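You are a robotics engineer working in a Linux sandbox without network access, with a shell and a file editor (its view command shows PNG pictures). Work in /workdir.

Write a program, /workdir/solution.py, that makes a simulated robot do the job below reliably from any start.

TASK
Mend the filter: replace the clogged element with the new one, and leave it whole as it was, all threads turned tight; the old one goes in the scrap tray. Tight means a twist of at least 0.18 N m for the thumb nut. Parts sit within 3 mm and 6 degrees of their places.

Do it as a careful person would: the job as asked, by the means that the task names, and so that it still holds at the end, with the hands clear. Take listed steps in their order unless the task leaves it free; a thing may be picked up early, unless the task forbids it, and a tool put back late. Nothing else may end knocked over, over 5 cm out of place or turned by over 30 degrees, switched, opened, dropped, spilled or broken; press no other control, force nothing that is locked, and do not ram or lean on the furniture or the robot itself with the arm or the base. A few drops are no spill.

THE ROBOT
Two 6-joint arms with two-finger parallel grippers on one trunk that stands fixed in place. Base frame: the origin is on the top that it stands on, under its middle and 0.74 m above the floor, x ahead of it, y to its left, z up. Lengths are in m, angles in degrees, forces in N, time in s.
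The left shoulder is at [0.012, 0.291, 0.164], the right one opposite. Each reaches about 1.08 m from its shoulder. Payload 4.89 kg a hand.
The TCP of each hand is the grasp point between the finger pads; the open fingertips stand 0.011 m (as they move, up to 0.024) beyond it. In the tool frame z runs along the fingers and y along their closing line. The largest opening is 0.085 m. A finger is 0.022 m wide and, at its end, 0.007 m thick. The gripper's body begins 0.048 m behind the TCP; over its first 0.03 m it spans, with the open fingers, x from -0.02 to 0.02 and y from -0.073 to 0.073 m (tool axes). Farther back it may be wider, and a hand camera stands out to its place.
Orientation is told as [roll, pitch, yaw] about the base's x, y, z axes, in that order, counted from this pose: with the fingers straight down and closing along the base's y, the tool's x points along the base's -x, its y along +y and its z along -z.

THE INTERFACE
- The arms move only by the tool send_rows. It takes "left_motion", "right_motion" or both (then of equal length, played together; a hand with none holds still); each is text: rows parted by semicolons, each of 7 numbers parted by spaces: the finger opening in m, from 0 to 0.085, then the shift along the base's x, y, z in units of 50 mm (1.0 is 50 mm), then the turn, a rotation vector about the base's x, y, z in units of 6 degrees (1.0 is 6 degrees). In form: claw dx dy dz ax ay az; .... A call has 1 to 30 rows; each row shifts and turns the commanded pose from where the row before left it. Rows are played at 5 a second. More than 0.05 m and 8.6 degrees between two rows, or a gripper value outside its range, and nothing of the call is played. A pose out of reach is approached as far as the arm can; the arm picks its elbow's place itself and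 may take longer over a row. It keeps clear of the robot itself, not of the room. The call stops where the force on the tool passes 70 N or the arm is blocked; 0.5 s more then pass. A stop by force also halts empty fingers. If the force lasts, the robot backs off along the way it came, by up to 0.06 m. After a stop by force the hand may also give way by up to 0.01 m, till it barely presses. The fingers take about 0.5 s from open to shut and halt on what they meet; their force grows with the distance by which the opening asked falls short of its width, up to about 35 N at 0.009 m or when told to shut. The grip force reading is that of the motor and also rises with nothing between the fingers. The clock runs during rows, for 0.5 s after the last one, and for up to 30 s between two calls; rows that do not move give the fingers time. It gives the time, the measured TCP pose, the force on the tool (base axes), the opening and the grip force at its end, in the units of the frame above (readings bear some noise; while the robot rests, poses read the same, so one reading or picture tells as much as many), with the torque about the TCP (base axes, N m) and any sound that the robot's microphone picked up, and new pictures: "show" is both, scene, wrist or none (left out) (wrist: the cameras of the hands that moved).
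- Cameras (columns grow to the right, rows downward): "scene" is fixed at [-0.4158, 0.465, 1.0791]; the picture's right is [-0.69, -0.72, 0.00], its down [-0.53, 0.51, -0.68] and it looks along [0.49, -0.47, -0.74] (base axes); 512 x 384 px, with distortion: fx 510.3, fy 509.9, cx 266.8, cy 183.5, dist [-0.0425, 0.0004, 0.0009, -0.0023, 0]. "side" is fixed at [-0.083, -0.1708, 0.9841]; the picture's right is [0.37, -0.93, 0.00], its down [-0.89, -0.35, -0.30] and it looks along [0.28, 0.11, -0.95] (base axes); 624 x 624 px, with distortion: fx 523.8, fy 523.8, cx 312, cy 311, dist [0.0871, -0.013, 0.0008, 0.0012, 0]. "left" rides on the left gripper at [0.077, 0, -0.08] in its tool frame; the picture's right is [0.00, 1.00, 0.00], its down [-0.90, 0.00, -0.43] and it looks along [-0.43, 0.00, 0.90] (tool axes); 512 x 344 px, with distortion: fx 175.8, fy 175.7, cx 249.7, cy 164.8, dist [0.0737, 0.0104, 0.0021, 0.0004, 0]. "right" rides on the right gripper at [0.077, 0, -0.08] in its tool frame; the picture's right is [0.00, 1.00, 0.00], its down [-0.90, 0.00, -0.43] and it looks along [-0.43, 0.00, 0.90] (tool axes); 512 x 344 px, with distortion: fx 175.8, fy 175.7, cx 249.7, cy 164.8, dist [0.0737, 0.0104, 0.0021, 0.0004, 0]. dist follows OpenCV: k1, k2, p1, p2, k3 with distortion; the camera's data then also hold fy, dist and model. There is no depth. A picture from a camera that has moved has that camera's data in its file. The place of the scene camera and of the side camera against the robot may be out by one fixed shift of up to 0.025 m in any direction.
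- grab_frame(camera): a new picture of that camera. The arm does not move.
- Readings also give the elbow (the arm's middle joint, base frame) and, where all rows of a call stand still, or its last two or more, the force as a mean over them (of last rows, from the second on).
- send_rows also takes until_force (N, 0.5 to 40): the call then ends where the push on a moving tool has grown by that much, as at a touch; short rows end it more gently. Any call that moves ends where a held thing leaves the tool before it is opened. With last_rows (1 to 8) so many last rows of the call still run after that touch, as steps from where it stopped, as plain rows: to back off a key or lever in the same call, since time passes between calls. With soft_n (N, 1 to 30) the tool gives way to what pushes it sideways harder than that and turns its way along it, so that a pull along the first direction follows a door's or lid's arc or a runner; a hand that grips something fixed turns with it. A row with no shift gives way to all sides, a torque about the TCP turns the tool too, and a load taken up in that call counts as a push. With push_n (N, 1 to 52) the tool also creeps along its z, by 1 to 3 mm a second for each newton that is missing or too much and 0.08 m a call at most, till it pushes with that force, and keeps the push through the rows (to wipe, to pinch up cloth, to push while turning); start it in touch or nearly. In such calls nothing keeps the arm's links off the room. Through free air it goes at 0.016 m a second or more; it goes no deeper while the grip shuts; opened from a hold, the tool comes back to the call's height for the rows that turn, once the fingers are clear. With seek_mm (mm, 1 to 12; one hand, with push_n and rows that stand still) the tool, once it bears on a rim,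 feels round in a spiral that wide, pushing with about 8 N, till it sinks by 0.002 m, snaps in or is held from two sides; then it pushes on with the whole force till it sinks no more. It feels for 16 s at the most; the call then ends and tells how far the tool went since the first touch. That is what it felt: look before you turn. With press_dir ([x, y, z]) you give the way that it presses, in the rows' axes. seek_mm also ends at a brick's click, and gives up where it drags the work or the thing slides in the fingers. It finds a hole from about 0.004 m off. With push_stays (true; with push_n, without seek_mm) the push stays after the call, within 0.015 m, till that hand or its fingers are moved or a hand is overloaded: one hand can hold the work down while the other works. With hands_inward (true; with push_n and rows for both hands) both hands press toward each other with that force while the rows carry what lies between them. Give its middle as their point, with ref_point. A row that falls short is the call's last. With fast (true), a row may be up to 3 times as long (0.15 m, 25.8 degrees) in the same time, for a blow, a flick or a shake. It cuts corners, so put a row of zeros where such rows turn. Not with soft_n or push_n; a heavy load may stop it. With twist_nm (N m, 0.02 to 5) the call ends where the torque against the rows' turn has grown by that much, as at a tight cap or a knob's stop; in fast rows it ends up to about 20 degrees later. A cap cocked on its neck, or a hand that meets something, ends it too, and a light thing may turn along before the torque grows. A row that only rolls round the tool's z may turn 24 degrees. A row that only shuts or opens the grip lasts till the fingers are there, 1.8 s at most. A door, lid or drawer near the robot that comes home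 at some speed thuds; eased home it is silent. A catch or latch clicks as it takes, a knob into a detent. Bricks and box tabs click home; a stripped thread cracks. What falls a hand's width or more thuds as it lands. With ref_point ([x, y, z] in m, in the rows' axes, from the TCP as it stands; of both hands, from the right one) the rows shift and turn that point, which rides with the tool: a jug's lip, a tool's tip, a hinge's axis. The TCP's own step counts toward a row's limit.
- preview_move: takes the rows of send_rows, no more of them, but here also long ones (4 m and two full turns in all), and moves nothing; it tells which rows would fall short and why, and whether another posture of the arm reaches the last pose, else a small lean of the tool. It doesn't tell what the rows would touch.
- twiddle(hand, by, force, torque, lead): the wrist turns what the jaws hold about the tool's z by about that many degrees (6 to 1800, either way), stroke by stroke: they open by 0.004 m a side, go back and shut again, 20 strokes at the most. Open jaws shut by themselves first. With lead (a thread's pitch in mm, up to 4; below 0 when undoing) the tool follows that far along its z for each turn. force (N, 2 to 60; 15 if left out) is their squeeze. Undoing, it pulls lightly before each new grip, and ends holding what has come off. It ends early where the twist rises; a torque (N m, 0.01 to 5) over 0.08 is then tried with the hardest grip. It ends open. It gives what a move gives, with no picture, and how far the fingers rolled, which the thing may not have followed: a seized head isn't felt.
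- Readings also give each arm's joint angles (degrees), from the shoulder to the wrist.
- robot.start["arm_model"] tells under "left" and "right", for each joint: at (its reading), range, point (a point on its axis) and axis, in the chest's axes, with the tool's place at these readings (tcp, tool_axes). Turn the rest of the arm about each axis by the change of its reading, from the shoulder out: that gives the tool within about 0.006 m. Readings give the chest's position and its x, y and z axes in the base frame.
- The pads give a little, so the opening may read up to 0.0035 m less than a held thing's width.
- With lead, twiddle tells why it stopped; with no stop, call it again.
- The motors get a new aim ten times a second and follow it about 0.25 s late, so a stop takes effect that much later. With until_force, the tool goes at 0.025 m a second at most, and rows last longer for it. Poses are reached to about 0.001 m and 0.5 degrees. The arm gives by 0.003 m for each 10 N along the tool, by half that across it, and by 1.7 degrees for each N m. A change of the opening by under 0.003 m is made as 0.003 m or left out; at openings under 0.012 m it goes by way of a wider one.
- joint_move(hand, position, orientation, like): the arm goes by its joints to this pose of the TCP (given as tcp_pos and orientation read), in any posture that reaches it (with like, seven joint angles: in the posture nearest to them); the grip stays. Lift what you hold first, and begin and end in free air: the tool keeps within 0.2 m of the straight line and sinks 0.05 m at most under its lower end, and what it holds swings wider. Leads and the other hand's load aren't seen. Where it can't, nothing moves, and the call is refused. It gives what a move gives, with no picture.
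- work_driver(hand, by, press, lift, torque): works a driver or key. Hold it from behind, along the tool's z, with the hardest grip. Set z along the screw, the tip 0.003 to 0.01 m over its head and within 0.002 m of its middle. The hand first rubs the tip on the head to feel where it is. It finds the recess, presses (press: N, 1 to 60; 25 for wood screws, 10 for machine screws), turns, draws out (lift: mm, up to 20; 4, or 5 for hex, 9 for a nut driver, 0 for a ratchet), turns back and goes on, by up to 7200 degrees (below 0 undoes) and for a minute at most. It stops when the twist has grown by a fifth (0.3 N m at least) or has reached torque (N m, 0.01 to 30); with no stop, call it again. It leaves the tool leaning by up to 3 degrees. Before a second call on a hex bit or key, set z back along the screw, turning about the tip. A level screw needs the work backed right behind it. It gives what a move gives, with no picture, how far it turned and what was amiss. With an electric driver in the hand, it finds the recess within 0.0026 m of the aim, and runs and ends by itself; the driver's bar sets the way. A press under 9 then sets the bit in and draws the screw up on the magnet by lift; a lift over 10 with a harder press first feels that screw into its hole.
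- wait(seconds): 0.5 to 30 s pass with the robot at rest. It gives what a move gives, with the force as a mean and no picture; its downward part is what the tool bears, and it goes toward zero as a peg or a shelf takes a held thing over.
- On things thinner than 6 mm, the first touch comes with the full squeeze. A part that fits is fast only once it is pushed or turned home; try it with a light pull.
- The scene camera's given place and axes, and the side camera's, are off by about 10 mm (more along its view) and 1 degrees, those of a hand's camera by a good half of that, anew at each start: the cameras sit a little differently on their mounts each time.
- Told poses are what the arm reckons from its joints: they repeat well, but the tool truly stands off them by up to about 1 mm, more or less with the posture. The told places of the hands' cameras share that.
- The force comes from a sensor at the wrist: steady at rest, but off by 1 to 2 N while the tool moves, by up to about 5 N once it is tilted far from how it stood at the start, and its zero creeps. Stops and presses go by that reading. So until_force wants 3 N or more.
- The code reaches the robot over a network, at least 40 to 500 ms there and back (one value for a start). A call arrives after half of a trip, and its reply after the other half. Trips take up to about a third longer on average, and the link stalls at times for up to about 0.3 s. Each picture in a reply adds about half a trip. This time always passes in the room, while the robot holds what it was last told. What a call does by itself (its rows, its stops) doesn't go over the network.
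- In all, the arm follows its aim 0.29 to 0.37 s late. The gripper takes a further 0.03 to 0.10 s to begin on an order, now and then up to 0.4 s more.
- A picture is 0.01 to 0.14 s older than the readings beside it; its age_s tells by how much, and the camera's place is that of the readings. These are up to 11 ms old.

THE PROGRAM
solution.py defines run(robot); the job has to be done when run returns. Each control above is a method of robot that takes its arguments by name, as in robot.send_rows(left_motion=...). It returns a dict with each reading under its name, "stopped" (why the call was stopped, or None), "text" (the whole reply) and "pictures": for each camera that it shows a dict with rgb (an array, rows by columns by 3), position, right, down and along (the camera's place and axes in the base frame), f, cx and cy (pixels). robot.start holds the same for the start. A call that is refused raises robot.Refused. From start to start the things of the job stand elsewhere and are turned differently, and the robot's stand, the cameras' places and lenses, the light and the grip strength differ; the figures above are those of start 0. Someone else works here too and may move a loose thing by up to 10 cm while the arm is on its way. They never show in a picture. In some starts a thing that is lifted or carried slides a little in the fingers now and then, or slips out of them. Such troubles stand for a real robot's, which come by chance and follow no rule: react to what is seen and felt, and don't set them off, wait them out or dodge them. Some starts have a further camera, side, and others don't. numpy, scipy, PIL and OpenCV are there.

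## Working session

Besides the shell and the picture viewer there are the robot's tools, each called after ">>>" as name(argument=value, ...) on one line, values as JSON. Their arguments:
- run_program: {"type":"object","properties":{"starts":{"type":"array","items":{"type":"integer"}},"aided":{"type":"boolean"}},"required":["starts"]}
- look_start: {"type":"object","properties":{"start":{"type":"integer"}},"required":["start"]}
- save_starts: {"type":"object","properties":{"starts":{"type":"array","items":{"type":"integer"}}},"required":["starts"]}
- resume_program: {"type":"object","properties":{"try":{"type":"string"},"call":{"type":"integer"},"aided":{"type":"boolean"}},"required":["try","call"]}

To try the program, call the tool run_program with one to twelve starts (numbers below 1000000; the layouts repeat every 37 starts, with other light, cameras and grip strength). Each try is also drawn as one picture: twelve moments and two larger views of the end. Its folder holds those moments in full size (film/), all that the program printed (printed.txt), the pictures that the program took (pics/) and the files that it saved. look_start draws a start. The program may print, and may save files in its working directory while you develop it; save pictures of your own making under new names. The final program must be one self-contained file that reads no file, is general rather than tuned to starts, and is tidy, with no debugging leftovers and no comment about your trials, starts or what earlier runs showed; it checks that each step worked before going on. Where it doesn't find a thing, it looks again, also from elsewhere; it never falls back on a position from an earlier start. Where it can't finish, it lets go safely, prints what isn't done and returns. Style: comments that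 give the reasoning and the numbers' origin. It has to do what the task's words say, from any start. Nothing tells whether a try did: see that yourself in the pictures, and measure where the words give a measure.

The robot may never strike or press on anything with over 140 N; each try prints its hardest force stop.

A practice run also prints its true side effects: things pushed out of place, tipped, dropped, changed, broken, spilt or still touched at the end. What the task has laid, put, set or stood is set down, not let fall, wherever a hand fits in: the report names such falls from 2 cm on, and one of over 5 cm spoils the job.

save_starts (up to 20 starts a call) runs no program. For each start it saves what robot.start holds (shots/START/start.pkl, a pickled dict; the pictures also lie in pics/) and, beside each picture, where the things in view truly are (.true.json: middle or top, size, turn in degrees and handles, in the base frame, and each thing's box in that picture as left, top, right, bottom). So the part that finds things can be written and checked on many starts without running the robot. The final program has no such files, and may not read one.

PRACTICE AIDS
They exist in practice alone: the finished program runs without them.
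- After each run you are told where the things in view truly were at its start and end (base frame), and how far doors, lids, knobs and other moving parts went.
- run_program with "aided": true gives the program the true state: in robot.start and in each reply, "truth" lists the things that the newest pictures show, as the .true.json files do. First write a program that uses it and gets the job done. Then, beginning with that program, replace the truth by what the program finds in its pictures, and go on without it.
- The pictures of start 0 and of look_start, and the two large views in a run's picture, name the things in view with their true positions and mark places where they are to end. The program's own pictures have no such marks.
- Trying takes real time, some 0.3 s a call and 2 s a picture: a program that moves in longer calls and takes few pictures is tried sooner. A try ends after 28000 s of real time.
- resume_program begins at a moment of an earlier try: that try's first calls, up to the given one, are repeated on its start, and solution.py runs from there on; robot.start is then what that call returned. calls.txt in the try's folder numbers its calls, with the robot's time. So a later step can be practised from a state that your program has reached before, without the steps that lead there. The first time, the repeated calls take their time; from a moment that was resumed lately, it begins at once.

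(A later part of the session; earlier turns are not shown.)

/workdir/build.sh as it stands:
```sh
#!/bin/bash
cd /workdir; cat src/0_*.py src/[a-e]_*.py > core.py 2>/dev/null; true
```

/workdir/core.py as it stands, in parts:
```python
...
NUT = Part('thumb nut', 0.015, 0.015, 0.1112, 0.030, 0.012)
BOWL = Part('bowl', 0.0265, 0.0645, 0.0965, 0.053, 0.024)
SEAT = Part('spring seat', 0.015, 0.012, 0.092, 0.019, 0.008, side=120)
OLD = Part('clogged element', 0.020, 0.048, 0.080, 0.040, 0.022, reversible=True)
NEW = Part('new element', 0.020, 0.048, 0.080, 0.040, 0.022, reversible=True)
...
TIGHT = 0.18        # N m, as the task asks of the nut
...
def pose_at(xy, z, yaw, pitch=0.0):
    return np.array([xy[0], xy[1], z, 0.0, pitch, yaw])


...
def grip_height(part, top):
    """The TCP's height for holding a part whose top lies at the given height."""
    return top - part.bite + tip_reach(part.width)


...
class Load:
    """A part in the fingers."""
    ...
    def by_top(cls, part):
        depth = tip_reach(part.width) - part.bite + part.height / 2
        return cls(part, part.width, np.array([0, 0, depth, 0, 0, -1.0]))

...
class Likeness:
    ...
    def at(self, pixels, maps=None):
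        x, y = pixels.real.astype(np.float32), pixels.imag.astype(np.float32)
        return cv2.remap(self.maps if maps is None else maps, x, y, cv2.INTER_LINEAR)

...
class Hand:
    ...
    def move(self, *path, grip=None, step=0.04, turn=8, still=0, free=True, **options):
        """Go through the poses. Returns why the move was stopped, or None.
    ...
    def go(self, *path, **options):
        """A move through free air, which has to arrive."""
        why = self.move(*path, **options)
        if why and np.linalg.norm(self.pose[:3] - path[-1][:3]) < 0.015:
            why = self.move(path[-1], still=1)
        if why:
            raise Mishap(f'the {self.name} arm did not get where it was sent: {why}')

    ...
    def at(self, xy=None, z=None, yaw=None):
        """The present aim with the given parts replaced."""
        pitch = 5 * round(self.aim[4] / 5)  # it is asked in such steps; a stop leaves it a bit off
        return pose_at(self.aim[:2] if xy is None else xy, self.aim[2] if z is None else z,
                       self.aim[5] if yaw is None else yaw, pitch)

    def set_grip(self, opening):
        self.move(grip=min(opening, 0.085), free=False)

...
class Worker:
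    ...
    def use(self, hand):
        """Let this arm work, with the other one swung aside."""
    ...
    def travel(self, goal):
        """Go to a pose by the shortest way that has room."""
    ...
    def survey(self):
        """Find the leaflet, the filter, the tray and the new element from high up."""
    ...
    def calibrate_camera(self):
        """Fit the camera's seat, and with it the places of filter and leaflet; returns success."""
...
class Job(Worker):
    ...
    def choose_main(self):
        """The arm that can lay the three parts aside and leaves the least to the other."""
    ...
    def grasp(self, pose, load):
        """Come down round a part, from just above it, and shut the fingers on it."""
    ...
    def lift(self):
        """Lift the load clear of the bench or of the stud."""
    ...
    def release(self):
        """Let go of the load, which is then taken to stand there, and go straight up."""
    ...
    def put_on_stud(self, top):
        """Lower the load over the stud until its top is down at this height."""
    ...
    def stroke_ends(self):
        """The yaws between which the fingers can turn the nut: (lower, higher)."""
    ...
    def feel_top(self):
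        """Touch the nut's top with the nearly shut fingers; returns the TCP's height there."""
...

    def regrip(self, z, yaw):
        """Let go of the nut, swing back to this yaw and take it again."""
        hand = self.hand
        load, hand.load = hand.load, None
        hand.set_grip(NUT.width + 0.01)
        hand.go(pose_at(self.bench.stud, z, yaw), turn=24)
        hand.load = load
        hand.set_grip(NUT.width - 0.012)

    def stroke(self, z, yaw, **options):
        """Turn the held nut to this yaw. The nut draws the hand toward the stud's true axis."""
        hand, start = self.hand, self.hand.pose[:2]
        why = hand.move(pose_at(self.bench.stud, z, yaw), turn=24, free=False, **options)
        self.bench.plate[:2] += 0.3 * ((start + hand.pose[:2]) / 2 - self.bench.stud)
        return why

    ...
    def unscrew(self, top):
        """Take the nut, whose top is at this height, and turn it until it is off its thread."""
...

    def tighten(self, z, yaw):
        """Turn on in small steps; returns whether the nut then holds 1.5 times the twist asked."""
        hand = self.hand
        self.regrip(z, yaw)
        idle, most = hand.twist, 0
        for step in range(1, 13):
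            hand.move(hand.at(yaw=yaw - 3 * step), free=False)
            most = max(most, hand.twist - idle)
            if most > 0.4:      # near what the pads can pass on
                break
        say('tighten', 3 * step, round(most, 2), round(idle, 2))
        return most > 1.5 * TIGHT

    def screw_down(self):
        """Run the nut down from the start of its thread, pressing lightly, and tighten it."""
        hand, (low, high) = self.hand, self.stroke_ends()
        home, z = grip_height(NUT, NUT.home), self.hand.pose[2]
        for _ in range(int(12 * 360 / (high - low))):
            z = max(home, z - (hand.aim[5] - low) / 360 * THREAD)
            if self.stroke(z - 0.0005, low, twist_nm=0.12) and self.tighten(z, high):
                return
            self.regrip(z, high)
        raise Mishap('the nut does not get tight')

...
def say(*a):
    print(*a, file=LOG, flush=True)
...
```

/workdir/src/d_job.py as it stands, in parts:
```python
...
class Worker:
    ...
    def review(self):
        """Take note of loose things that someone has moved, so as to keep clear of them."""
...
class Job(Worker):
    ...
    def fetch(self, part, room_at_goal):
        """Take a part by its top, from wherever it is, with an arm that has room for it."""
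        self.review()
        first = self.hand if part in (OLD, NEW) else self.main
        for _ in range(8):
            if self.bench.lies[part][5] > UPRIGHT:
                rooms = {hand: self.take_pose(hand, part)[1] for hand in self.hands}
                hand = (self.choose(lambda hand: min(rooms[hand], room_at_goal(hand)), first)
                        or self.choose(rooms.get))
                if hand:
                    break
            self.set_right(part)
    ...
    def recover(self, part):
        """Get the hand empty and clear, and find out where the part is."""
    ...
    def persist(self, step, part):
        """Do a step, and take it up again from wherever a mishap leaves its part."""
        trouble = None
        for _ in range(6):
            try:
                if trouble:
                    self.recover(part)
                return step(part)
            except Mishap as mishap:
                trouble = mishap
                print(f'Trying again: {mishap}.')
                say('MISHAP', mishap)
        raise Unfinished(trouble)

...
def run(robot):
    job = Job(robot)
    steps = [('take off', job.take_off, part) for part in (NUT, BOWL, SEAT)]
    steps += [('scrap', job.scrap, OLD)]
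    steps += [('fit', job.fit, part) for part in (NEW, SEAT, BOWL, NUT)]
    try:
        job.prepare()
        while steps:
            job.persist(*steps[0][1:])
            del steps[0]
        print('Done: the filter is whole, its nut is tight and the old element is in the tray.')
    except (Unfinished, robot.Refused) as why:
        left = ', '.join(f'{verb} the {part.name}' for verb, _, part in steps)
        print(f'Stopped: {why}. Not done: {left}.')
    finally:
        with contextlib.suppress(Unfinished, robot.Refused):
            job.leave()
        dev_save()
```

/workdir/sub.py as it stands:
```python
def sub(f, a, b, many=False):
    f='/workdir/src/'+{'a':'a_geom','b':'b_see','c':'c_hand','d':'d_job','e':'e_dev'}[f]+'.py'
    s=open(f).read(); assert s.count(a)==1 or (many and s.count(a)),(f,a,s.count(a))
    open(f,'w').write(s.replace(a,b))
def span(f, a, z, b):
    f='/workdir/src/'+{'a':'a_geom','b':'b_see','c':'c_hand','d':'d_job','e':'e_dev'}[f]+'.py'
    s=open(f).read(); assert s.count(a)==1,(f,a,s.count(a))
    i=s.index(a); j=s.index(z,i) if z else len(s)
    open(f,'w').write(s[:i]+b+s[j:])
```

```bash
cd /workdir; grep -A42 "^tighten" runs/038_start8/log.txt | cut -c1-160; grep -h "torque grew" runs/038_start8/log.txt | tail -2 | cut -c90-400; grep -B8 -h "^tighten" runs/037_start15[0-9]/log.txt | head -0
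```

```text
tighten 6 0.42 -0.02
    r 601.4 [145.2, 90.0, 123.7] [0.1, 0.0, 206.4] err [-0.0, 0.1, 0.6] F [0.3, 0.1, -0.4] Tz -0.01 op 0.0484 
    r 603.3 [145.1, 89.7, 173.3] [0.1, 0.0, 205.9] err [-0.1, -0.2, 0.2] F [0.3, -0.2, -0.8] Tz -0.03 op 0.0484 
    r 604.5 [145.2, 89.7, 173.2] [0.1, 0.0, 205.9] err [0.0, -0.1, -0.0] F [0.4, -0.2, -0.7] Tz -0.03 op 0.0125 
  travel [36.6, 11.0] 0.0 11.0 [[145.2, 89.8, 173.2], [145.2, 90.0, 173.2], [145.2, 90.0, 147.6]]
    r 607.6 [145.1, 89.8, 147.2] [0.0, 0.0, 140.0] err [-0.1, -0.2, -0.4] F [0.3, -0.5, 0.2] Tz -0.02 op 0.0125 
    r 609.9 [145.1, 89.8, 135.6] [0.0, 0.0, 140.1] err [-0.1, -0.2, 4.0] F [0.2, -0.1, 1.3] Tz -0.02 op 0.0125 {'until_force': 4} stopped in row 8 (right hand):
    r 611.0 [145.1, 89.8, 148.0] [-0.1, 0.0, 140.1] err [0.0, 0.0, 0.4] F [0.5, -0.2, -0.6] Tz -0.04 op 0.0125 
top 0.0
    r 612.2 [145.1, 89.7, 148.0] [0.0, 0.0, 140.1] err [0.0, -0.1, 0.2] F [0.4, 0.0, -1.0] Tz -0.04 op 0.0406 
  travel [15.2, 12.8] 0.0 12.8 [[145.1, 89.8, 147.8], [145.2, 90.0, 147.8], [145.2, 90.0, 144.9]]
    r 615.4 [145.2, 89.7, 144.7] [-0.1, 0.0, 67.9] err [-0.0, -0.3, -0.2] F [0.6, -0.5, -0.2] Tz -0.02 op 0.0406 
    r 616.5 [145.1, 89.9, 140.4] [-0.1, 0.0, 67.9] err [-0.1, -0.1, -0.5] F [0.5, -0.1, 0.1] Tz -0.01 op 0.0406 
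    r 619.1 [145.1, 90.1, 123.0] [-0.1, 0.0, 67.9] err [-0.1, 0.1, 0.1] F [0.4, -0.4, -0.1] Tz 0.0 op 0.0406 {'until_force': 6}
    r 621.0 [145.1, 90.1, 123.1] [-0.1, 0.0, 67.9] err [-0.1, 0.1, 0.2] F [0.6, -1.4, 0.9] Tz -0.07 op 0.0296 
    r 622.0 [145.1, 90.1, 123.1] [-0.1, 0.0, 69.3] err [-0.1, 0.1, 0.2] F [-0.3, -0.6, 0.3] Tz -0.2 op 0.0296 
    r 623.1 [145.1, 90.1, 123.0] [-0.1, 0.0, 71.4] err [-0.1, 0.1, 0.1] F [-0.2, -0.2, 0.1] Tz -0.23 op 0.0296 
    r 624.1 [145.1, 90.1, 123.0] [-0.1, -0.1, 73.3] err [-0.1, 0.1, 0.1] F [0.2, 0.0, -0.2] Tz -0.14 op 0.0296 
    r 625.1 [145.0, 90.1, 123.0] [-0.1, -0.1, 75.2] err [-0.2, 0.1, 0.1] F [0.5, 0.4, -0.4] Tz -0.23 op 0.0296 
    r 626.1 [145.0, 90.1, 122.9] [-0.1, -0.1, 77.3] err [-0.2, 0.1, -0.0] F [1.0, -0.1, -0.3] Tz -0.24 op 0.0296 
    r 627.2 [145.0, 90.1, 122.9] [-0.1, -0.1, 79.6] err [-0.2, 0.1, -0.0] F [1.4, 0.1, 0.2] Tz -0.21 op 0.0296 
    r 628.2 [145.1, 90.1, 122.9] [0.0, -0.1, 81.4] err [-0.1, 0.1, -0.0] F [-1.1, -1.0, 1.2] Tz -0.19 op 0.0296 
    r 629.2 [145.0, 90.1, 122.9] [-0.1, -0.1, 83.5] err [-0.2, 0.1, -0.0] F [1.1, -0.4, 0.1] Tz -0.2 op 0.0296 
    r 630.3 [145.0, 90.1, 122.9] [0.0, -0.1, 85.5] err [-0.2, 0.1, -0.0] F [0.0, -1.1, 0.8] Tz -0.16 op 0.0296 
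    r 631.3 [145.1, 90.1, 122.9] [0.0, -0.1, 87.5] err [-0.1, 0.1, -0.0] F [-1.1, -1.4, 2.0] Tz -0.09 op 0.0296 
    r 632.3 [145.0, 90.1, 122.9] [-0.1, -0.1, 89.7] err [-0.2, 0.1, -0.0] F [0.9, -0.3, -0.1] Tz -0.14 op 0.0296 
    r 633.4 [145.0, 90.0, 122.9] [-0.1, -0.1, 91.6] err [-0.2, -0.0, -0.0] F [0.4, 0.0, -0.4] Tz -0.07 op 0.0296 
    r 634.4 [145.0, 90.0, 122.9] [-0.1, -0.2, 93.6] err [-0.2, -0.0, -0.0] F [0.4, 0.1, -0.3] Tz -0.11 op 0.0296 
    r 635.4 [145.0, 90.0, 122.9] [-0.1, -0.2, 95.5] err [-0.2, -0.0, -0.0] F [0.8, -0.2, 0.0] Tz -0.1 op 0.0296 
    r 636.4 [145.0, 90.0, 122.9] [-0.1, -0.2, 97.5] err [-0.2, -0.0, -0.0] F [1.5, 0.2, -0.4] Tz -0.11 op 0.0296 
    r 637.7 [145.0, 90.0, 122.8] [-0.1, -0.2, 97.6] err [-0.2, -0.0, -0.1] F [0.7, 0.1, -0.4] Tz -0.01 op 0.0488 
    r 639.5 [144.9, 89.8, 172.9] [-0.1, -0.2, 97.6] err [-0.3, -0.2, -0.0] F [0.4, -0.5, -1.1] Tz -0.03 op 0.0488 
    r 640.7 [144.7, 89.5, 193.2] [-0.1, -0.2, 97.6] err [-0.4, -0.4, 0.3] F [0.6, -0.3, -0.6] Tz -0.02 op 0.0488 
  travel [61.0, 104.0] 0.0 61.0 [[144.9, 89.8, 193.0], [144.9, 89.8, 360.0], [220.0, -140.0, 360.0]]
    r 644.2 [219.4, -139.7, 359.7] [0.1, -0.2, 89.9] err [-0.6, 0.3, -0.3] F [0.3, 0.4, 0.0] Tz -0.02 op 0.0488 
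] Tz -0.28 op 0.0289 {'twist_nm': 0.12} stopped in row 6 (right hand): the torque grew by the amount asked; the commanded pose is now the measured one
```

```bash
cd /workdir; cp -r src src_v4; cat > t15.py <<'EOF'
from sub import *
span('d', '''    def regrip(self, z, yaw):''', '''    def stroke(self, z, yaw, **options):''', '''    def regrip(self, z, yaw):
        """Let go of the nut, swing back to this yaw and take it again; returns the twist's zero."""
        hand = self.hand
        load, hand.load = hand.load, None
        hand.set_grip(NUT.width + 0.01)
        hand.go(pose_at(self.bench.stud, z, yaw), turn=24)
        hand.load, zero = load, hand.twist
        hand.set_grip(NUT.width - 0.012)
        return zero

''')
span('d', '''    def tighten(self, z, yaw):''', '''    def screw_down(self):''', '''    def tighten(self, z, low, high):
        """Turn on in small steps; returns whether the nut then holds 1.5 times the twist asked.

        The pads ride over the nut's corners, which makes single readings jump by 0.1 N m and
        more. So several readings have to agree, and the turn goes on to twice the twist asked.
        """
        hand, twists = self.hand, []
        zero = self.regrip(z, high)
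        for yaw in np.arange(high - 3, max(low, high - 75), -3):
            hand.move(hand.at(yaw=yaw), free=False)
            twists.append(hand.twist - zero)
            if np.sum(np.array(twists) > 2 * TIGHT) > 3:
                break
        say('tighten', 3 * len(twists), round(sorted(twists)[-3], 2), *np.round(twists, 2))
        return np.sum(np.array(twists) > 1.5 * TIGHT) > 2

''')
sub('d', 'self.tighten(z, high)', 'self.tighten(z, low, high)')
EOF
python3 t15.py; ./build.sh
cat > f_undo.py <<'EOF'


def nut_yaw(hand):
    r = hand.robot.grab_frame(camera=hand.name)
    return [t['yaw'] for t in r['truth'] if t['name'] == 'thumb nut'][0]
def undo(job):
    hand = job.hand
    low, high = job.stroke_ends()
    z = grip_height(NUT, NUT.home)
    hand.set_grip(NUT.width + 0.01)
    job.travel(pose_at(job.bench.stud, z + 0.022, low))
    zero = hand.twist
    job.grasp(pose_at(job.bench.stud, z, low), Load.by_top(NUT))
    hand.set_grip(NUT.width - 0.012)
    y0, out = nut_yaw(hand), []
    for k in range(1, 15):
        hand.move(hand.at(yaw=low + 5 * k), free=False)
        out.append(f'{100 * (zero - hand.twist):.0f}@{(nut_yaw(hand) - y0 + 90) % 360 - 90:.0f}')
    print('undo', high - low, *out)
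    job.release()
def run(robot):
    job = Job(robot)
    job.survey(); job.main = job.choose_main(); job.use(job.main); job.calibrate_camera()
    job.whole = job.feel_top()
    hand = job.hand
    hand.set_grip(NUT.width + 0.01)
    job.unscrew(NUT.home)
    job.lift()
    job.put_on_stud(NUT.home + 0.007)
    job.screw_down()
    job.release()
    undo(job)
EOF
cat core.py f_undo.py > solution.py
```

```text
(no output)
```

>>> run_program(starts=[1,3,8,10,17,26,33,120], aided=true)

```text
start 1: the program ran to its end; ended at 434 s after 342 calls; force stops 0; side effects: none; picture: runs/040_start1/film.png
truly, at the start (base frame, m): new element middle [0.055, 0.171, 0.024], turned -44.0 degrees; spring seat middle [0.095, 0.04, 0.086], turned -90.0 degrees; filter bowl middle [0.095, 0.04, 0.064], turned -88.0 degrees; thumb nut middle [0.095, 0.04, 0.104], turned -88.0 degrees; clogged element middle [0.095, 0.04, 0.056], turned -90.0 degrees; scrap tray top [0.195, -0.222, 0.004], turned -92.0 degrees; light switch rocker middle [0.484, 0.25, 0.453], turned to 7.0 degrees (shut -7.0, open 7.0); filter leaflet middle [0.228, 0.126, 0.136], turned -83.0 degrees; scrap tray middle [0.195, -0.222, 0.013], turned -92.0 degrees
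truly, at the end (base frame, m): new element middle [0.055, 0.171, 0.024], turned -44.0 degrees; spring seat middle [0.095, 0.04, 0.086], turned -90.0 degrees; filter bowl middle [0.095, 0.04, 0.064], turned -88.0 degrees; thumb nut middle [0.095, 0.04, 0.104], turned -97.0 degrees; clogged element middle [0.095, 0.04, 0.056], turned -90.0 degrees; scrap tray top [0.195, -0.222, 0.004], turned -92.0 degrees; filter leaflet middle [0.228, 0.126, 0.136], turned -83.0 degrees; scrap tray middle [0.195, -0.222, 0.013], turned -92.0 degrees
truly, parts that move: light switch rocker turns from -7 (shut) to 7 (open) degrees: 7 at the start, 7 to 7 on the way, 7 at the end
undo 70 30@0 25@0 15@0 27@0 36@3 36@8 24@13 15@18 17@23 13@28 9@33 7@38 3@43 3@48

start 3: the program ran to its end; ended at 452 s after 334 calls; force stops 0; side effects: none; picture: runs/040_start3/film.png
truly, at the start (base frame, m): new element middle [0.063, 0.189, 0.024], turned 6.0 degrees; spring seat middle [0.095, 0.04, 0.086], turned -90.0 degrees; filter bowl middle [0.095, 0.04, 0.064], turned -90.0 degrees; thumb nut middle [0.095, 0.04, 0.104], turned -90.0 degrees; clogged element middle [0.095, 0.04, 0.056], turned -90.0 degrees; scrap tray top [0.024, -0.23, 0.004], turned -52.0 degrees; light switch rocker middle [0.484, 0.25, 0.453], turned to 7.0 degrees (shut -7.0, open 7.0); filter leaflet middle [0.338, 0.096, 0.133], turned -96.0 degrees
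truly, at the end (base frame, m): new element middle [0.063, 0.189, 0.024], turned 6.0 degrees; spring seat middle [0.095, 0.04, 0.086], turned -90.0 degrees; filter bowl middle [0.095, 0.04, 0.064], turned -90.0 degrees; thumb nut middle [0.095, 0.04, 0.104], turned -96.0 degrees; clogged element middle [0.095, 0.04, 0.056], turned -90.0 degrees; scrap tray top [0.024, -0.23, 0.004], turned -52.0 degrees; filter leaflet middle [0.338, 0.096, 0.133], turned -96.0 degrees; scrap tray middle [0.024, -0.23, 0.013], turned -52.0 degrees
truly, parts that move: light switch rocker turns from -7 (shut) to 7 (open) degrees: 7 at the start, 7 to 7 on the way, 7 at the end
undo 70 31@0 32@0 12@1 41@1 38@5 27@10 25@15 19@20 15@25 10@30 8@35 6@40 5@45 4@50

start 8: the program ran to its end; ended at 336 s after 212 calls; force stops 0; side effects: none; picture: runs/040_start8/film.png
truly, at the start (base frame, m): new element middle [0.122, 0.229, 0.024], turned 145.0 degrees; spring seat middle [0.145, 0.09, 0.086], turned -90.0 degrees; filter bowl middle [0.145, 0.09, 0.064], turned -90.0 degrees; thumb nut middle [0.145, 0.09, 0.104], turned -90.0 degrees; clogged element middle [0.145, 0.09, 0.056], turned -90.0 degrees; scrap tray top [0.113, -0.188, 0.004], turned -121.0 degrees; light switch rocker middle [0.534, 0.3, 0.453], turned to 7.0 degrees (shut -7.0, open 7.0); grease tin middle [0.255, -0.535, 0.012], turned -90.0 degrees; scrap tray middle [0.113, -0.188, 0.013], turned -121.0 degrees; bolt carton middle [0.17, -0.53, 0.012], turned -95.0 degrees; filter leaflet middle [0.389, 0.098, 0.133], turned -79.0 degrees
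truly, at the end (base frame, m): new element middle [0.122, 0.229, 0.024], turned 145.0 degrees; spring seat middle [0.145, 0.09, 0.086], turned -90.0 degrees; filter bowl middle [0.145, 0.09, 0.064], turned -90.0 degrees; thumb nut middle [0.145, 0.09, 0.104], turned 2.0 degrees; clogged element middle [0.145, 0.09, 0.056], turned -90.0 degrees; scrap tray top [0.113, -0.188, 0.004], turned -121.0 degrees; filter leaflet middle [0.389, 0.098, 0.133], turned -79.0 degrees; scrap tray middle [0.113, -0.188, 0.013], turned -121.0 degrees
truly, parts that move: light switch rocker turns from -7 (shut) to 7 (open) degrees: 7 at the start, 7 to 7 on the way, 7 at the end
undo 144.0 29@1 20@1 15@1 38@2 26@7 15@11 20@16 16@21 12@27 10@31 8@37 6@42 4@47 4@52

start 10: the program ran to its end; ended at 588 s after 454 calls; force stops 0; side effects: none; picture: runs/040_start10/film.png
truly, at the start (base frame, m): new element middle [0.078, 0.233, 0.024], turned -10.0 degrees; spring seat middle [0.095, 0.04, 0.086], turned -90.0 degrees; filter bowl middle [0.095, 0.04, 0.064], turned -90.0 degrees; thumb nut middle [0.095, 0.04, 0.104], turned -90.0 degrees; clogged element middle [0.095, 0.04, 0.056], turned -90.0 degrees; scrap tray top [0.08, -0.211, 0.004], turned -95.0 degrees; light switch rocker middle [0.484, 0.25, 0.453], turned to 7.0 degrees (shut -7.0, open 7.0); filter leaflet middle [0.354, -0.017, 0.133], turned -96.0 degrees
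truly, at the end (base frame, m): new element middle [0.078, 0.233, 0.024], turned -10.0 degrees; spring seat middle [0.095, 0.04, 0.086], turned -90.0 degrees; filter bowl middle [0.095, 0.04, 0.064], turned -90.0 degrees; thumb nut middle [0.095, 0.04, 0.104], turned -42.0 degrees; clogged element middle [0.095, 0.04, 0.056], turned -90.0 degrees; scrap tray top [0.08, -0.211, 0.004], turned -95.0 degrees; filter leaflet middle [0.354, -0.017, 0.133], turned -96.0 degrees; scrap tray middle [0.08, -0.211, 0.013], turned -95.0 degrees
truly, parts that move: light switch rocker turns from -7 (shut) to 7 (open) degrees: 7 at the start, 7 to 7 on the way, 7 at the end
undo 50 32@0 36@4 28@9 23@14 13@19 14@24 7@29 9@34 7@39 4@44 5@49 2@54 4@58 2@58

start 17: the program ran to its end; ended at 421 s after 334 calls; force stops 0; side effects: none; picture: runs/040_start17/film.png
truly, at the start (base frame, m): new element middle [0.249, -0.045, 0.024], turned 118.0 degrees; spring seat middle [0.105, -0.04, 0.086], turned 90.0 degrees; filter bowl middle [0.105, -0.04, 0.064], turned 90.0 degrees; thumb nut middle [0.105, -0.04, 0.104], turned 90.0 degrees; clogged element middle [0.105, -0.04, 0.056], turned 90.0 degrees; scrap tray top [0.147, 0.138, 0.004], turned 56.0 degrees
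truly, at the end (base frame, m): new element middle [0.249, -0.045, 0.024], turned 118.0 degrees; spring seat middle [0.105, -0.04, 0.086], turned 90.0 degrees; filter bowl middle [0.105, -0.04, 0.064], turned 90.0 degrees; thumb nut middle [0.105, -0.04, 0.104], turned 92.0 degrees; clogged element middle [0.105, -0.04, 0.056], turned 90.0 degrees; scrap tray top [0.147, 0.138, 0.004], turned 56.0 degrees; scrap tray middle [0.147, 0.138, 0.013], turned 56.0 degrees; filter leaflet middle [-0.165, -0.12, 0.133], turned 89.0 degrees
undo 75 43@0 43@4 36@9 30@14 17@19 16@24 12@29 10@34 9@39 4@44 4@49 3@54 2@60 1@65

start 26: the program ran to its end; ended at 473 s after 343 calls; force stops 0; side effects: none; picture: runs/040_start26/film.png
truly, at the start (base frame, m): new element middle [0.016, 0.118, 0.024], turned -178.0 degrees; spring seat middle [0.095, 0.04, 0.086], turned -90.0 degrees; filter bowl middle [0.095, 0.04, 0.064], turned -90.0 degrees; thumb nut middle [0.095, 0.04, 0.104], turned -90.0 degrees; clogged element middle [0.095, 0.04, 0.056], turned -90.0 degrees; scrap tray top [0.102, -0.23, 0.004], turned -65.0 degrees; filter leaflet middle [0.32, -0.014, 0.133], turned -81.0 degrees
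truly, at the end (base frame, m): new element middle [0.016, 0.118, 0.024], turned -178.0 degrees; spring seat middle [0.095, 0.04, 0.086], turned -90.0 degrees; filter bowl middle [0.095, 0.04, 0.064], turned -90.0 degrees; thumb nut middle [0.095, 0.04, 0.104], turned -96.0 degrees; clogged element middle [0.095, 0.04, 0.056], turned -90.0 degrees; scrap tray top [0.102, -0.23, 0.004], turned -65.0 degrees; filter leaflet middle [0.32, -0.014, 0.133], turned -81.0 degrees; scrap tray middle [0.102, -0.23, 0.013], turned -65.0 degrees
undo 70 26@0 20@1 14@1 39@1 38@5 22@10 26@15 18@20 8@25 13@30 10@35 10@40 7@46 2@51

start 33: the program ran to its end; ended at 358 s after 225 calls; force stops 0; side effects: none; picture: runs/040_start33/film.png
truly, at the start (base frame, m): new element middle [0.004, 0.131, 0.024], turned 88.0 degrees; spring seat middle [0.145, -0.01, 0.086], turned -90.0 degrees; filter bowl middle [0.145, -0.01, 0.064], turned -90.0 degrees; thumb nut middle [0.145, -0.01, 0.104], turned -90.0 degrees; clogged element middle [0.145, -0.01, 0.056], turned -90.0 degrees; scrap tray top [0.204, -0.176, 0.004], turned -94.0 degrees; light switch rocker middle [0.534, 0.2, 0.453], turned to 7.0 degrees (shut -7.0, open 7.0); filter leaflet middle [0.403, 0.052, 0.133], turned -92.0 degrees
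truly, at the end (base frame, m): new element middle [0.004, 0.131, 0.024], turned 88.0 degrees; spring seat middle [0.145, -0.01, 0.086], turned -90.0 degrees; filter bowl middle [0.145, -0.01, 0.064], turned -90.0 degrees; thumb nut middle [0.145, -0.01, 0.104], turned 21.0 degrees; clogged element middle [0.145, -0.01, 0.056], turned -90.0 degrees; scrap tray top [0.204, -0.176, 0.004], turned -94.0 degrees; scrap tray middle [0.204, -0.176, 0.013], turned -94.0 degrees; filter leaflet middle [0.403, 0.052, 0.133], turned -92.0 degrees
truly, parts that move: light switch rocker turns from -7 (shut) to 7 (open) degrees: 7 at the start, 7 to 7 on the way, 7 at the end
undo 144.0 37@4 29@9 23@14 11@19 9@24 8@29 9@34 5@39 2@44 2@49 2@54 1@60 2@64 2@69

start 120: the program ran to its end; ended at 345 s after 220 calls; force stops 0; side effects: none; picture: runs/040_start120/film.png
truly, at the start (base frame, m): new element middle [0.161, 0.22, 0.024], turned -84.0 degrees; spring seat middle [0.145, -0.01, 0.086], turned -90.0 degrees; filter bowl middle [0.145, -0.01, 0.064], turned -90.0 degrees; thumb nut middle [0.145, -0.01, 0.104], turned -90.0 degrees; clogged element middle [0.145, -0.01, 0.056], turned -90.0 degrees; scrap tray top [0.049, -0.218, 0.004], turned -76.0 degrees; light switch rocker middle [0.534, 0.2, 0.453], turned to 7.0 degrees (shut -7.0, open 7.0); filter leaflet middle [0.359, -0.04, 0.133], turned -86.0 degrees
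truly, at the end (base frame, m): new element middle [0.161, 0.22, 0.024], turned -84.0 degrees; spring seat middle [0.145, -0.01, 0.086], turned -90.0 degrees; filter bowl middle [0.145, -0.01, 0.064], turned -90.0 degrees; thumb nut middle [0.145, -0.01, 0.104], turned 18.0 degrees; clogged element middle [0.145, -0.01, 0.056], turned -90.0 degrees; scrap tray top [0.049, -0.218, 0.004], turned -76.0 degrees; filter leaflet middle [0.359, -0.04, 0.133], turned -86.0 degrees; scrap tray middle [0.049, -0.218, 0.013], turned -76.0 degrees
truly, parts that move: light switch rocker turns from -7 (shut) to 7 (open) degrees: 7 at the start, 7 to 7 on the way, 7 at the end
undo 144.0 37@4 28@9 24@14 17@19 15@24 12@29 9@34 6@39 4@44 4@49 5@54 4@60 4@65 4@70
```

```bash
cd /workdir; grep -h "^tighten" runs/040*/log.txt | cut -c1-150; cat > t15.py <<'EOF'
from sub import *
sub('d', '''has room for it."""
        self.review()
''', '''has room for it."""
''')
sub('d', '''                    self.recover(part)
                return step(part)''', '''                    self.recover(part)
                self.review()
                return step(part)''')
sub('d', '''    steps += [('fit', job.fit, part) for part in (NEW, SEAT, BOWL, NUT)]
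''', '''    steps += [('fit', job.fit, part) for part in (NEW, SEAT, BOWL, NUT)]
    steps += [('check on', job.scrap, OLD)]     # which does nothing if it is still in the tray
''')
EOF
python3 t15.py; ./build.sh; cat f_carry.py; python3 mock.py 0 1 | tail -3
```

```text
tighten 24 0.39 0.14 0.27 0.26 0.38 0.36 0.39 0.5 0.47
tighten 48 0.33 0.12 0.11 0.09 0.18 0.13 0.26 0.26 0.23 0.21 0.12 0.06 0.25 0.31 0.33 0.43 0.45
tighten 42 0.39 0.13 0.13 0.15 0.16 0.21 0.14 0.24 0.3 0.24 0.35 0.44 0.45 0.39 0.39
tighten 48 0.41 0.12 0.16 0.19 0.15 0.13 0.15 0.22 0.22 0.26 0.34 0.35 0.35 0.38 0.46 0.41 0.5
tighten 27 0.45 0.09 0.25 0.25 0.26 0.35 0.43 0.45 0.49 0.49
tighten 24 0.42 0.26 0.24 0.32 0.38 0.36 0.42 0.44 0.48
tighten 57 0.39 0.12 0.13 0.17 0.16 0.12 0.26 0.32 0.31 0.4 0.39 0.42 0.33 0.3 0.25 0.22 0.2 0.09 0.27 0.38
tighten 18 0.39 0.22 0.33 0.39 0.38 0.44 0.42

_r = np.random.default_rng(int(os.getcwd().split('start')[-1]) + SEED)
_go, _drops = Hand.go, {}
def _faulty(self, *path, **options):
    if self.load and options.get('step') == 0.02 and _drops.get(self.load.part, 0) < 2 and _r.random() < RATE:
        _drops[self.load.part] = _drops.get(self.load.part, 0) + 1
        poses = between(self.aim, *path)
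        _go(self, *bends(poses[:_r.integers(2, len(poses) + 1)])[1:], step=0.02)
        say('FAULT', self.load.part.name, mm(self.pose[:3])); print('FAULT', self.load.part.name, mm(self.pose[:3]))
        self.robot.send_rows(**{self.name + '_motion': ';'.join([f'{min(self.opening + 0.008, 0.085)} 0 0 0 0 0 0'] * 5)})
        self.set_grip(self.grip)
    return _go(self, *path, **options)
Hand.go = _faultyTraceback (most recent call last):
  File "/workdir/mock.py", line 103, in <module>
    for seed in seeds:
                ^^^^^
TypeError: 'int' object is not iterable
```

```bash
cd /workdir; sed -n 92,125p mock.py; (cat core.py; echo; echo 'SEED, RATE = 7, 0.3'; cat f_carry.py) > solution.py
```

```text
    core.Job = lambda robot: job
    core.dev_save = lambda: None
    out = io.StringIO(); t0 = time.time()
    with contextlib.redirect_stdout(out):
        core.run(Robot)
    core.Job = Job
    lines = out.getvalue().strip().split('\n')
    return lines[-1].startswith('Done'), f'{layout}/{seed} main {job.main and job.main.name} uses {uses[0]} least {mm(W.least)} t {time.time() - t0:.0f} {W.notes}', lines, W
if __name__ == '__main__':
    rate = float(sys.argv[1]); seeds = eval(sys.argv[2]); layouts = eval(sys.argv[3]) if len(sys.argv) > 3 else range(37)
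    n = good = 0
    for seed in seeds:
        for layout in layouts:
            ok, text, lines, W = simulate(layout, seed, rate); n += 1; good += ok
            if not ok or W.least < 0.003 or len(lines) > 1 + W.moved or os.environ.get('ALL'):
                print('ok ' if ok else 'BAD', text, W.where if W.least < 0.003 else '', list(dict.fromkeys(l[:110] for l in lines if 'does not stand where' not in l and 'Done' not in l)), flush=True)
    print(good, 'of', n)
```

>>> run_program(starts=[2,6,10,13,19,24,29,35])

```text
start 2: the program ran to its end; ended at 949 s after 496 calls; force stops 0; side effects: none; picture: runs/041_start2/film.png
truly, at the start (base frame, m): new element middle [0.046, 0.08, 0.024], turned -176.0 degrees; spring seat middle [0.145, -0.01, 0.086], turned -90.0 degrees; filter bowl middle [0.145, -0.01, 0.064], turned -90.0 degrees; thumb nut middle [0.145, -0.01, 0.104], turned -90.0 degrees; clogged element middle [0.145, -0.01, 0.056], turned -90.0 degrees; scrap tray top [0.074, -0.191, 0.004], turned -117.0 degrees; light switch rocker middle [0.534, 0.2, 0.453], turned to 7.0 degrees (shut -7.0, open 7.0); filter leaflet middle [0.353, -0.075, 0.133], turned -89.0 degrees
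truly, at the end (base frame, m): new element middle [0.145, -0.01, 0.056], turned 154.0 degrees; spring seat middle [0.145, -0.01, 0.086], turned -89.0 degrees; filter bowl middle [0.145, -0.011, 0.064], turned 146.0 degrees; thumb nut middle [0.145, -0.01, 0.104], turned -54.0 degrees; clogged element middle [0.078, -0.182, 0.028], turned -91.0 degrees; scrap tray top [0.074, -0.191, 0.004], turned -117.0 degrees; filter leaflet middle [0.353, -0.075, 0.133], turned -89.0 degrees
truly, parts that move: light switch rocker turns from -7 (shut) to 7 (open) degrees: 7 at the start, 7 to 7 on the way, 7 at the end
FAULT bowl [157.6, -42.7, 184.1]
Trying again: the bowl has left the fingers.
FAULT bowl [167.8, -67.3, 168.9]
Trying again: the bowl has left the fingers.
Trying again: neither arm can get at the bowl.
Trying again: neither arm can get at the bowl.
Trying again: neither arm can get at the bowl.
Done: the filter is whole, its nut is tight and the old element is in the tray.

start 6: the program ran to its end; ended at 817 s after 432 calls; force stops 0; side effects: none; picture: runs/041_start6/film.png
truly, at the start (base frame, m): new element middle [0.188, -0.173, 0.024], turned -34.0 degrees; spring seat middle [0.105, -0.04, 0.086], turned 90.0 degrees; filter bowl middle [0.105, -0.04, 0.064], turned 90.0 degrees; thumb nut middle [0.105, -0.04, 0.104], turned 90.0 degrees; clogged element middle [0.105, -0.04, 0.056], turned 90.0 degrees; scrap tray top [0.09, 0.153, 0.004], turned 97.0 degrees
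truly, at the end (base frame, m): new element middle [0.105, -0.04, 0.056], turned -85.0 degrees; spring seat middle [0.105, -0.039, 0.086], turned 87.0 degrees; filter bowl middle [0.105, -0.039, 0.064], turned 90.0 degrees; thumb nut middle [0.105, -0.04, 0.104], turned -109.0 degrees; clogged element middle [0.092, 0.154, 0.028], turned -118.0 degrees; scrap tray top [0.09, 0.153, 0.004], turned 97.0 degrees
FAULT clogged element [102.0, 6.5, 164.4]
Trying again: the clogged element has left the fingers.
FAULT spring seat [242.8, -22.4, 43.0]
Trying again: the spring seat has left the fingers.
FAULT thumb nut [164.6, -63.3, 112.8]
Trying again: the thumb nut has left the fingers.
FAULT thumb nut [196.8, -99.7, 39.9]
Trying again: the thumb nut has left the fingers.
Done: the filter is whole, its nut is tight and the old element is in the tray.

start 10: the program ran to its end; ended at 883 s after 488 calls; force stops 0; side effects: none; picture: runs/041_start10/film.png
truly, at the start (base frame, m): new element middle [0.078, 0.233, 0.024], turned -10.0 degrees; spring seat middle [0.095, 0.04, 0.086], turned -90.0 degrees; filter bowl middle [0.095, 0.04, 0.064], turned -90.0 degrees; thumb nut middle [0.095, 0.04, 0.104], turned -90.0 degrees; clogged element middle [0.095, 0.04, 0.056], turned -90.0 degrees; scrap tray top [0.08, -0.211, 0.004], turned -95.0 degrees; light switch rocker middle [0.484, 0.25, 0.453], turned to 7.0 degrees (shut -7.0, open 7.0); filter leaflet middle [0.354, -0.017, 0.133], turned -96.0 degrees
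truly, at the end (base frame, m): new element middle [0.078, 0.233, 0.024], turned -10.0 degrees; spring seat middle [0.095, 0.04, 0.086], turned -90.0 degrees; filter bowl middle [0.008, 0.123, 0.032], turned 127.0 degrees; thumb nut middle [0.18, 0.016, 0.008], turned -126.0 degrees; clogged element middle [0.095, 0.04, 0.056], turned -90.0 degrees; scrap tray top [0.08, -0.211, 0.004], turned -95.0 degrees; filter leaflet middle [0.354, -0.017, 0.133], turned -96.0 degrees
truly, parts that move: light switch rocker turns from -7 (shut) to 7 (open) degrees: 7 at the start, 7 to 7 on the way, 7 at the end
FAULT bowl [122.5, 100.7, 147.8]
Trying again: the bowl has left the fingers.
FAULT bowl [134.9, 155.9, 85.7]
Trying again: the bowl has left the fingers.
Stopped: the bowl cannot be stood upright. Not done: take off the bowl, take off the spring seat, scrap the clogged element, fit the new element, fit the spring seat, fit the bowl, fit the thumb nut, check on the clogged element.

start 13: the program ran to its end; ended at 766 s after 369 calls; force stops 0; side effects: ff worn was dropped, not set down; picture: runs/041_start13/film.png
truly, at the start (base frame, m): new element middle [0.229, 0.16, 0.024], turned -106.0 degrees; spring seat middle [0.145, 0.09, 0.086], turned -90.0 degrees; filter bowl middle [0.145, 0.09, 0.064], turned -90.0 degrees; thumb nut middle [0.145, 0.09, 0.104], turned -90.0 degrees; clogged element middle [0.145, 0.09, 0.056], turned -90.0 degrees; scrap tray top [0.067, -0.165, 0.004], turned -62.0 degrees; light switch rocker middle [0.534, 0.3, 0.453], turned to 7.0 degrees (shut -7.0, open 7.0); filter leaflet middle [0.381, 0.165, 0.133], turned -94.0 degrees
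truly, at the end (base frame, m): new element middle [0.229, 0.16, 0.024], turned -106.0 degrees; spring seat middle [0.229, 0.051, 0.006], turned 70.0 degrees; filter bowl middle [0.145, -0.033, 0.032], turned -100.0 degrees; thumb nut middle [0.06, 0.124, 0.008], turned 95.0 degrees; clogged element middle [0.068, 0.007, 0.019], turned 19.0 degrees; scrap tray top [0.067, -0.165, 0.004], turned -62.0 degrees; filter leaflet middle [0.381, 0.165, 0.133], turned -94.0 degrees; light switch rocker middle [0.534, 0.3, 0.453], turned to 7.0 degrees (shut -7.0, open 7.0)
truly, parts that move: light switch rocker turns from -7 (shut) to 7 (open) degrees: 7 at the start, 7 to 7 on the way, 7 at the end
FAULT thumb nut [102.3, 107.5, 144.0]
Trying again: the thumb nut has left the fingers.
FAULT thumb nut [66.8, 140.1, 92.6]
Trying again: the thumb nut has left the fingers.
Trying again: the fingers did not find the thumb nut.
FAULT clogged element [138.1, 67.4, 171.3]
Trying again: the clogged element has left the fingers.
Trying again: neither arm can get at the clogged element.
Trying again: neither arm can get at the clogged element.
Trying again: neither arm can get at the clogged element.
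Trying again: neither arm can get at the clogged element.
Trying again: neither arm can get at the clogged element.
Stopped: neither arm can get at the clogged element. Not done: scrap the clogged element, fit the new element, fit the spring seat, fit the bowl, fit the thumb nut, check on the clogged element.

start 19: the program ran to its end; ended at 1031 s after 462 calls; force stops 0; side effects: none; picture: runs/041_start19/film.png
truly, at the start (base frame, m): new element middle [0.101, 0.13, 0.024], turned -116.0 degrees; filter bowl middle [0.145, -0.01, 0.064], turned -90.0 degrees; thumb nut middle [0.145, -0.01, 0.104], turned -90.0 degrees; clogged element middle [0.145, -0.01, 0.056], turned -90.0 degrees; scrap tray top [0.069, -0.176, 0.004], turned -79.0 degrees; filter leaflet middle [0.395, 0.101, 0.133], turned -90.0 degrees
truly, at the end (base frame, m): new element middle [0.145, -0.01, 0.056], turned -45.0 degrees; spring seat middle [0.145, -0.011, 0.086], turned -50.0 degrees; filter bowl middle [0.144, -0.01, 0.064], turned -172.0 degrees; thumb nut middle [0.145, -0.01, 0.104], turned -131.0 degrees; clogged element middle [0.072, -0.181, 0.028], turned -91.0 degrees; scrap tray top [0.069, -0.176, 0.004], turned -79.0 degrees; filter leaflet middle [0.395, 0.101, 0.133], turned -90.0 degrees
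FAULT bowl [157.1, -70.4, 159.8]
Trying again: the bowl has left the fingers.
FAULT new element [108.5, 108.8, 62.5]
Trying again: the new element does not go home.
FAULT new element [154.6, -16.8, 171.3]
Trying again: the new element has left the fingers.
Done: the filter is whole, its nut is tight and the old element is in the tray.

start 24: the program ran to its end; ended at 735 s after 399 calls; force stops 0; side effects: none; picture: runs/041_start24/film.png
truly, at the start (base frame, m): new element middle [0.161, 0.147, 0.024], turned -160.0 degrees; spring seat middle [0.145, -0.01, 0.086], turned -90.0 degrees; filter bowl middle [0.145, -0.01, 0.064], turned -90.0 degrees; thumb nut middle [0.145, -0.01, 0.104], turned -90.0 degrees; clogged element middle [0.145, -0.01, 0.056], turned -90.0 degrees; scrap tray top [0.184, -0.178, 0.004], turned -103.0 degrees; filter leaflet middle [0.393, 0.031, 0.133], turned -84.0 degrees
truly, at the end (base frame, m): new element middle [0.145, -0.01, 0.056], turned -160.0 degrees; spring seat middle [0.144, -0.01, 0.086], turned -89.0 degrees; filter bowl middle [0.145, -0.011, 0.064], turned -66.0 degrees; thumb nut middle [0.145, -0.01, 0.104], turned -54.0 degrees; clogged element middle [0.186, -0.169, 0.028], turned 139.0 degrees; scrap tray top [0.184, -0.187, 0.004], turned -102.0 degrees; light switch rocker middle [0.534, 0.2, 0.453], turned to 7.0 degrees (shut -7.0, open 7.0); filter leaflet middle [0.393, 0.031, 0.133], turned -84.0 degrees
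truly, parts that move: light switch rocker turns from -7 (shut) to 7 (open) degrees: 7 at the start, 7 to 7 on the way, 7 at the end
FAULT bowl [212.9, -34.7, 130.4]
Trying again: the bowl has left the fingers.
FAULT clogged element [168.9, -101.3, 89.7]
   ! 356.1 [168.9, -101.1, 89.7] stopped in row 1 (left hand): the held thing left the tool; the commanded pose is now the measured one
Trying again: the clogged element has left the fingers.
FAULT clogged element [105.6, -102.0, 55.2]
   ! 425.1 [105.5, -101.9, 55.2] stopped in row 1 (left hand): the held thing left the tool; the commanded pose is now the measured one
Trying again: the clogged element has left the fingers.
Done: the filter is whole, its nut is tight and the old element is in the tray.

start 29: the program ran to its end; ended at 1114 s after 511 calls; force stops 0; side effects: none; picture: runs/041_start29/film.png
truly, at the start (base frame, m): new element middle [0.152, 0.138, 0.024], turned 90.0 degrees; spring seat middle [0.145, -0.01, 0.086], turned -90.0 degrees; filter bowl middle [0.145, -0.01, 0.064], turned -90.0 degrees; thumb nut middle [0.145, -0.01, 0.104], turned -90.0 degrees; clogged element middle [0.145, -0.01, 0.056], turned -90.0 degrees; scrap tray top [0.088, -0.214, 0.004], turned -111.0 degrees; light switch rocker middle [0.534, 0.2, 0.453], turned to 7.0 degrees (shut -7.0, open 7.0); filter leaflet middle [0.35, -0.026, 0.133], turned -86.0 degrees
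truly, at the end (base frame, m): new element middle [0.145, -0.009, 0.056], turned 5.0 degrees; spring seat middle [0.145, -0.011, 0.086], turned -90.0 degrees; filter bowl middle [0.145, -0.011, 0.064], turned -90.0 degrees; thumb nut middle [0.145, -0.01, 0.104], turned 25.0 degrees; clogged element middle [0.088, -0.213, 0.028], turned -91.0 degrees; scrap tray top [0.088, -0.214, 0.004], turned -111.0 degrees; light switch rocker middle [0.534, 0.2, 0.453], turned to 7.0 degrees (shut -7.0, open 7.0); filter leaflet middle [0.35, -0.026, 0.133], turned -86.0 degrees
truly, parts that move: light switch rocker turns from -7 (shut) to 7 (open) degrees: 7 at the start, 7 to 7 on the way, 7 at the end
FAULT thumb nut [171.2, -71.0, 143.6]
Trying again: the thumb nut has left the fingers.
Trying again: the new element does not stand where it should.
FAULT new element [151.8, 97.0, 82.2]
Trying again: the new element has left the fingers.
FAULT new element [147.3, 31.3, 168.6]
Trying again: the new element has left the fingers.
Done: the filter is whole, its nut is tight and the old element is in the tray.

start 35: the program ran to its end; ended at 654 s after 336 calls; force stops 0; side effects: none; picture: runs/041_start35/film.png
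truly, at the start (base frame, m): new element middle [0.17, 0.144, 0.024], turned -133.0 degrees; spring seat middle [0.145, -0.01, 0.086], turned -90.0 degrees; filter bowl middle [0.145, -0.01, 0.064], turned -90.0 degrees; thumb nut middle [0.145, -0.01, 0.104], turned -90.0 degrees; clogged element middle [0.145, -0.01, 0.056], turned -90.0 degrees; scrap tray top [0.088, -0.19, 0.004], turned -95.0 degrees; filter leaflet middle [0.392, 0.061, 0.133], turned -86.0 degrees
truly, at the end (base frame, m): new element middle [0.145, -0.01, 0.056], turned -172.0 degrees; spring seat middle [0.145, -0.01, 0.086], turned -84.0 degrees; filter bowl middle [0.071, 0.088, 0.032], turned -90.0 degrees; thumb nut middle [0.228, -0.045, 0.008], turned -90.0 degrees; clogged element middle [0.091, -0.19, 0.028], turned -91.0 degrees; scrap tray top [0.088, -0.19, 0.004], turned -95.0 degrees; filter leaflet middle [0.392, 0.061, 0.133], turned -86.0 degrees
FAULT new element [154.5, 44.8, 116.2]
Trying again: the new element has left the fingers.
FAULT spring seat [145.8, -9.7, 151.3]
Trying again: the spring seat has left the fingers.
Stopped: the spring seat is nowhere to be seen. Not done: fit the spring seat, fit the bowl, fit the thumb nut, check on the clogged element.
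```

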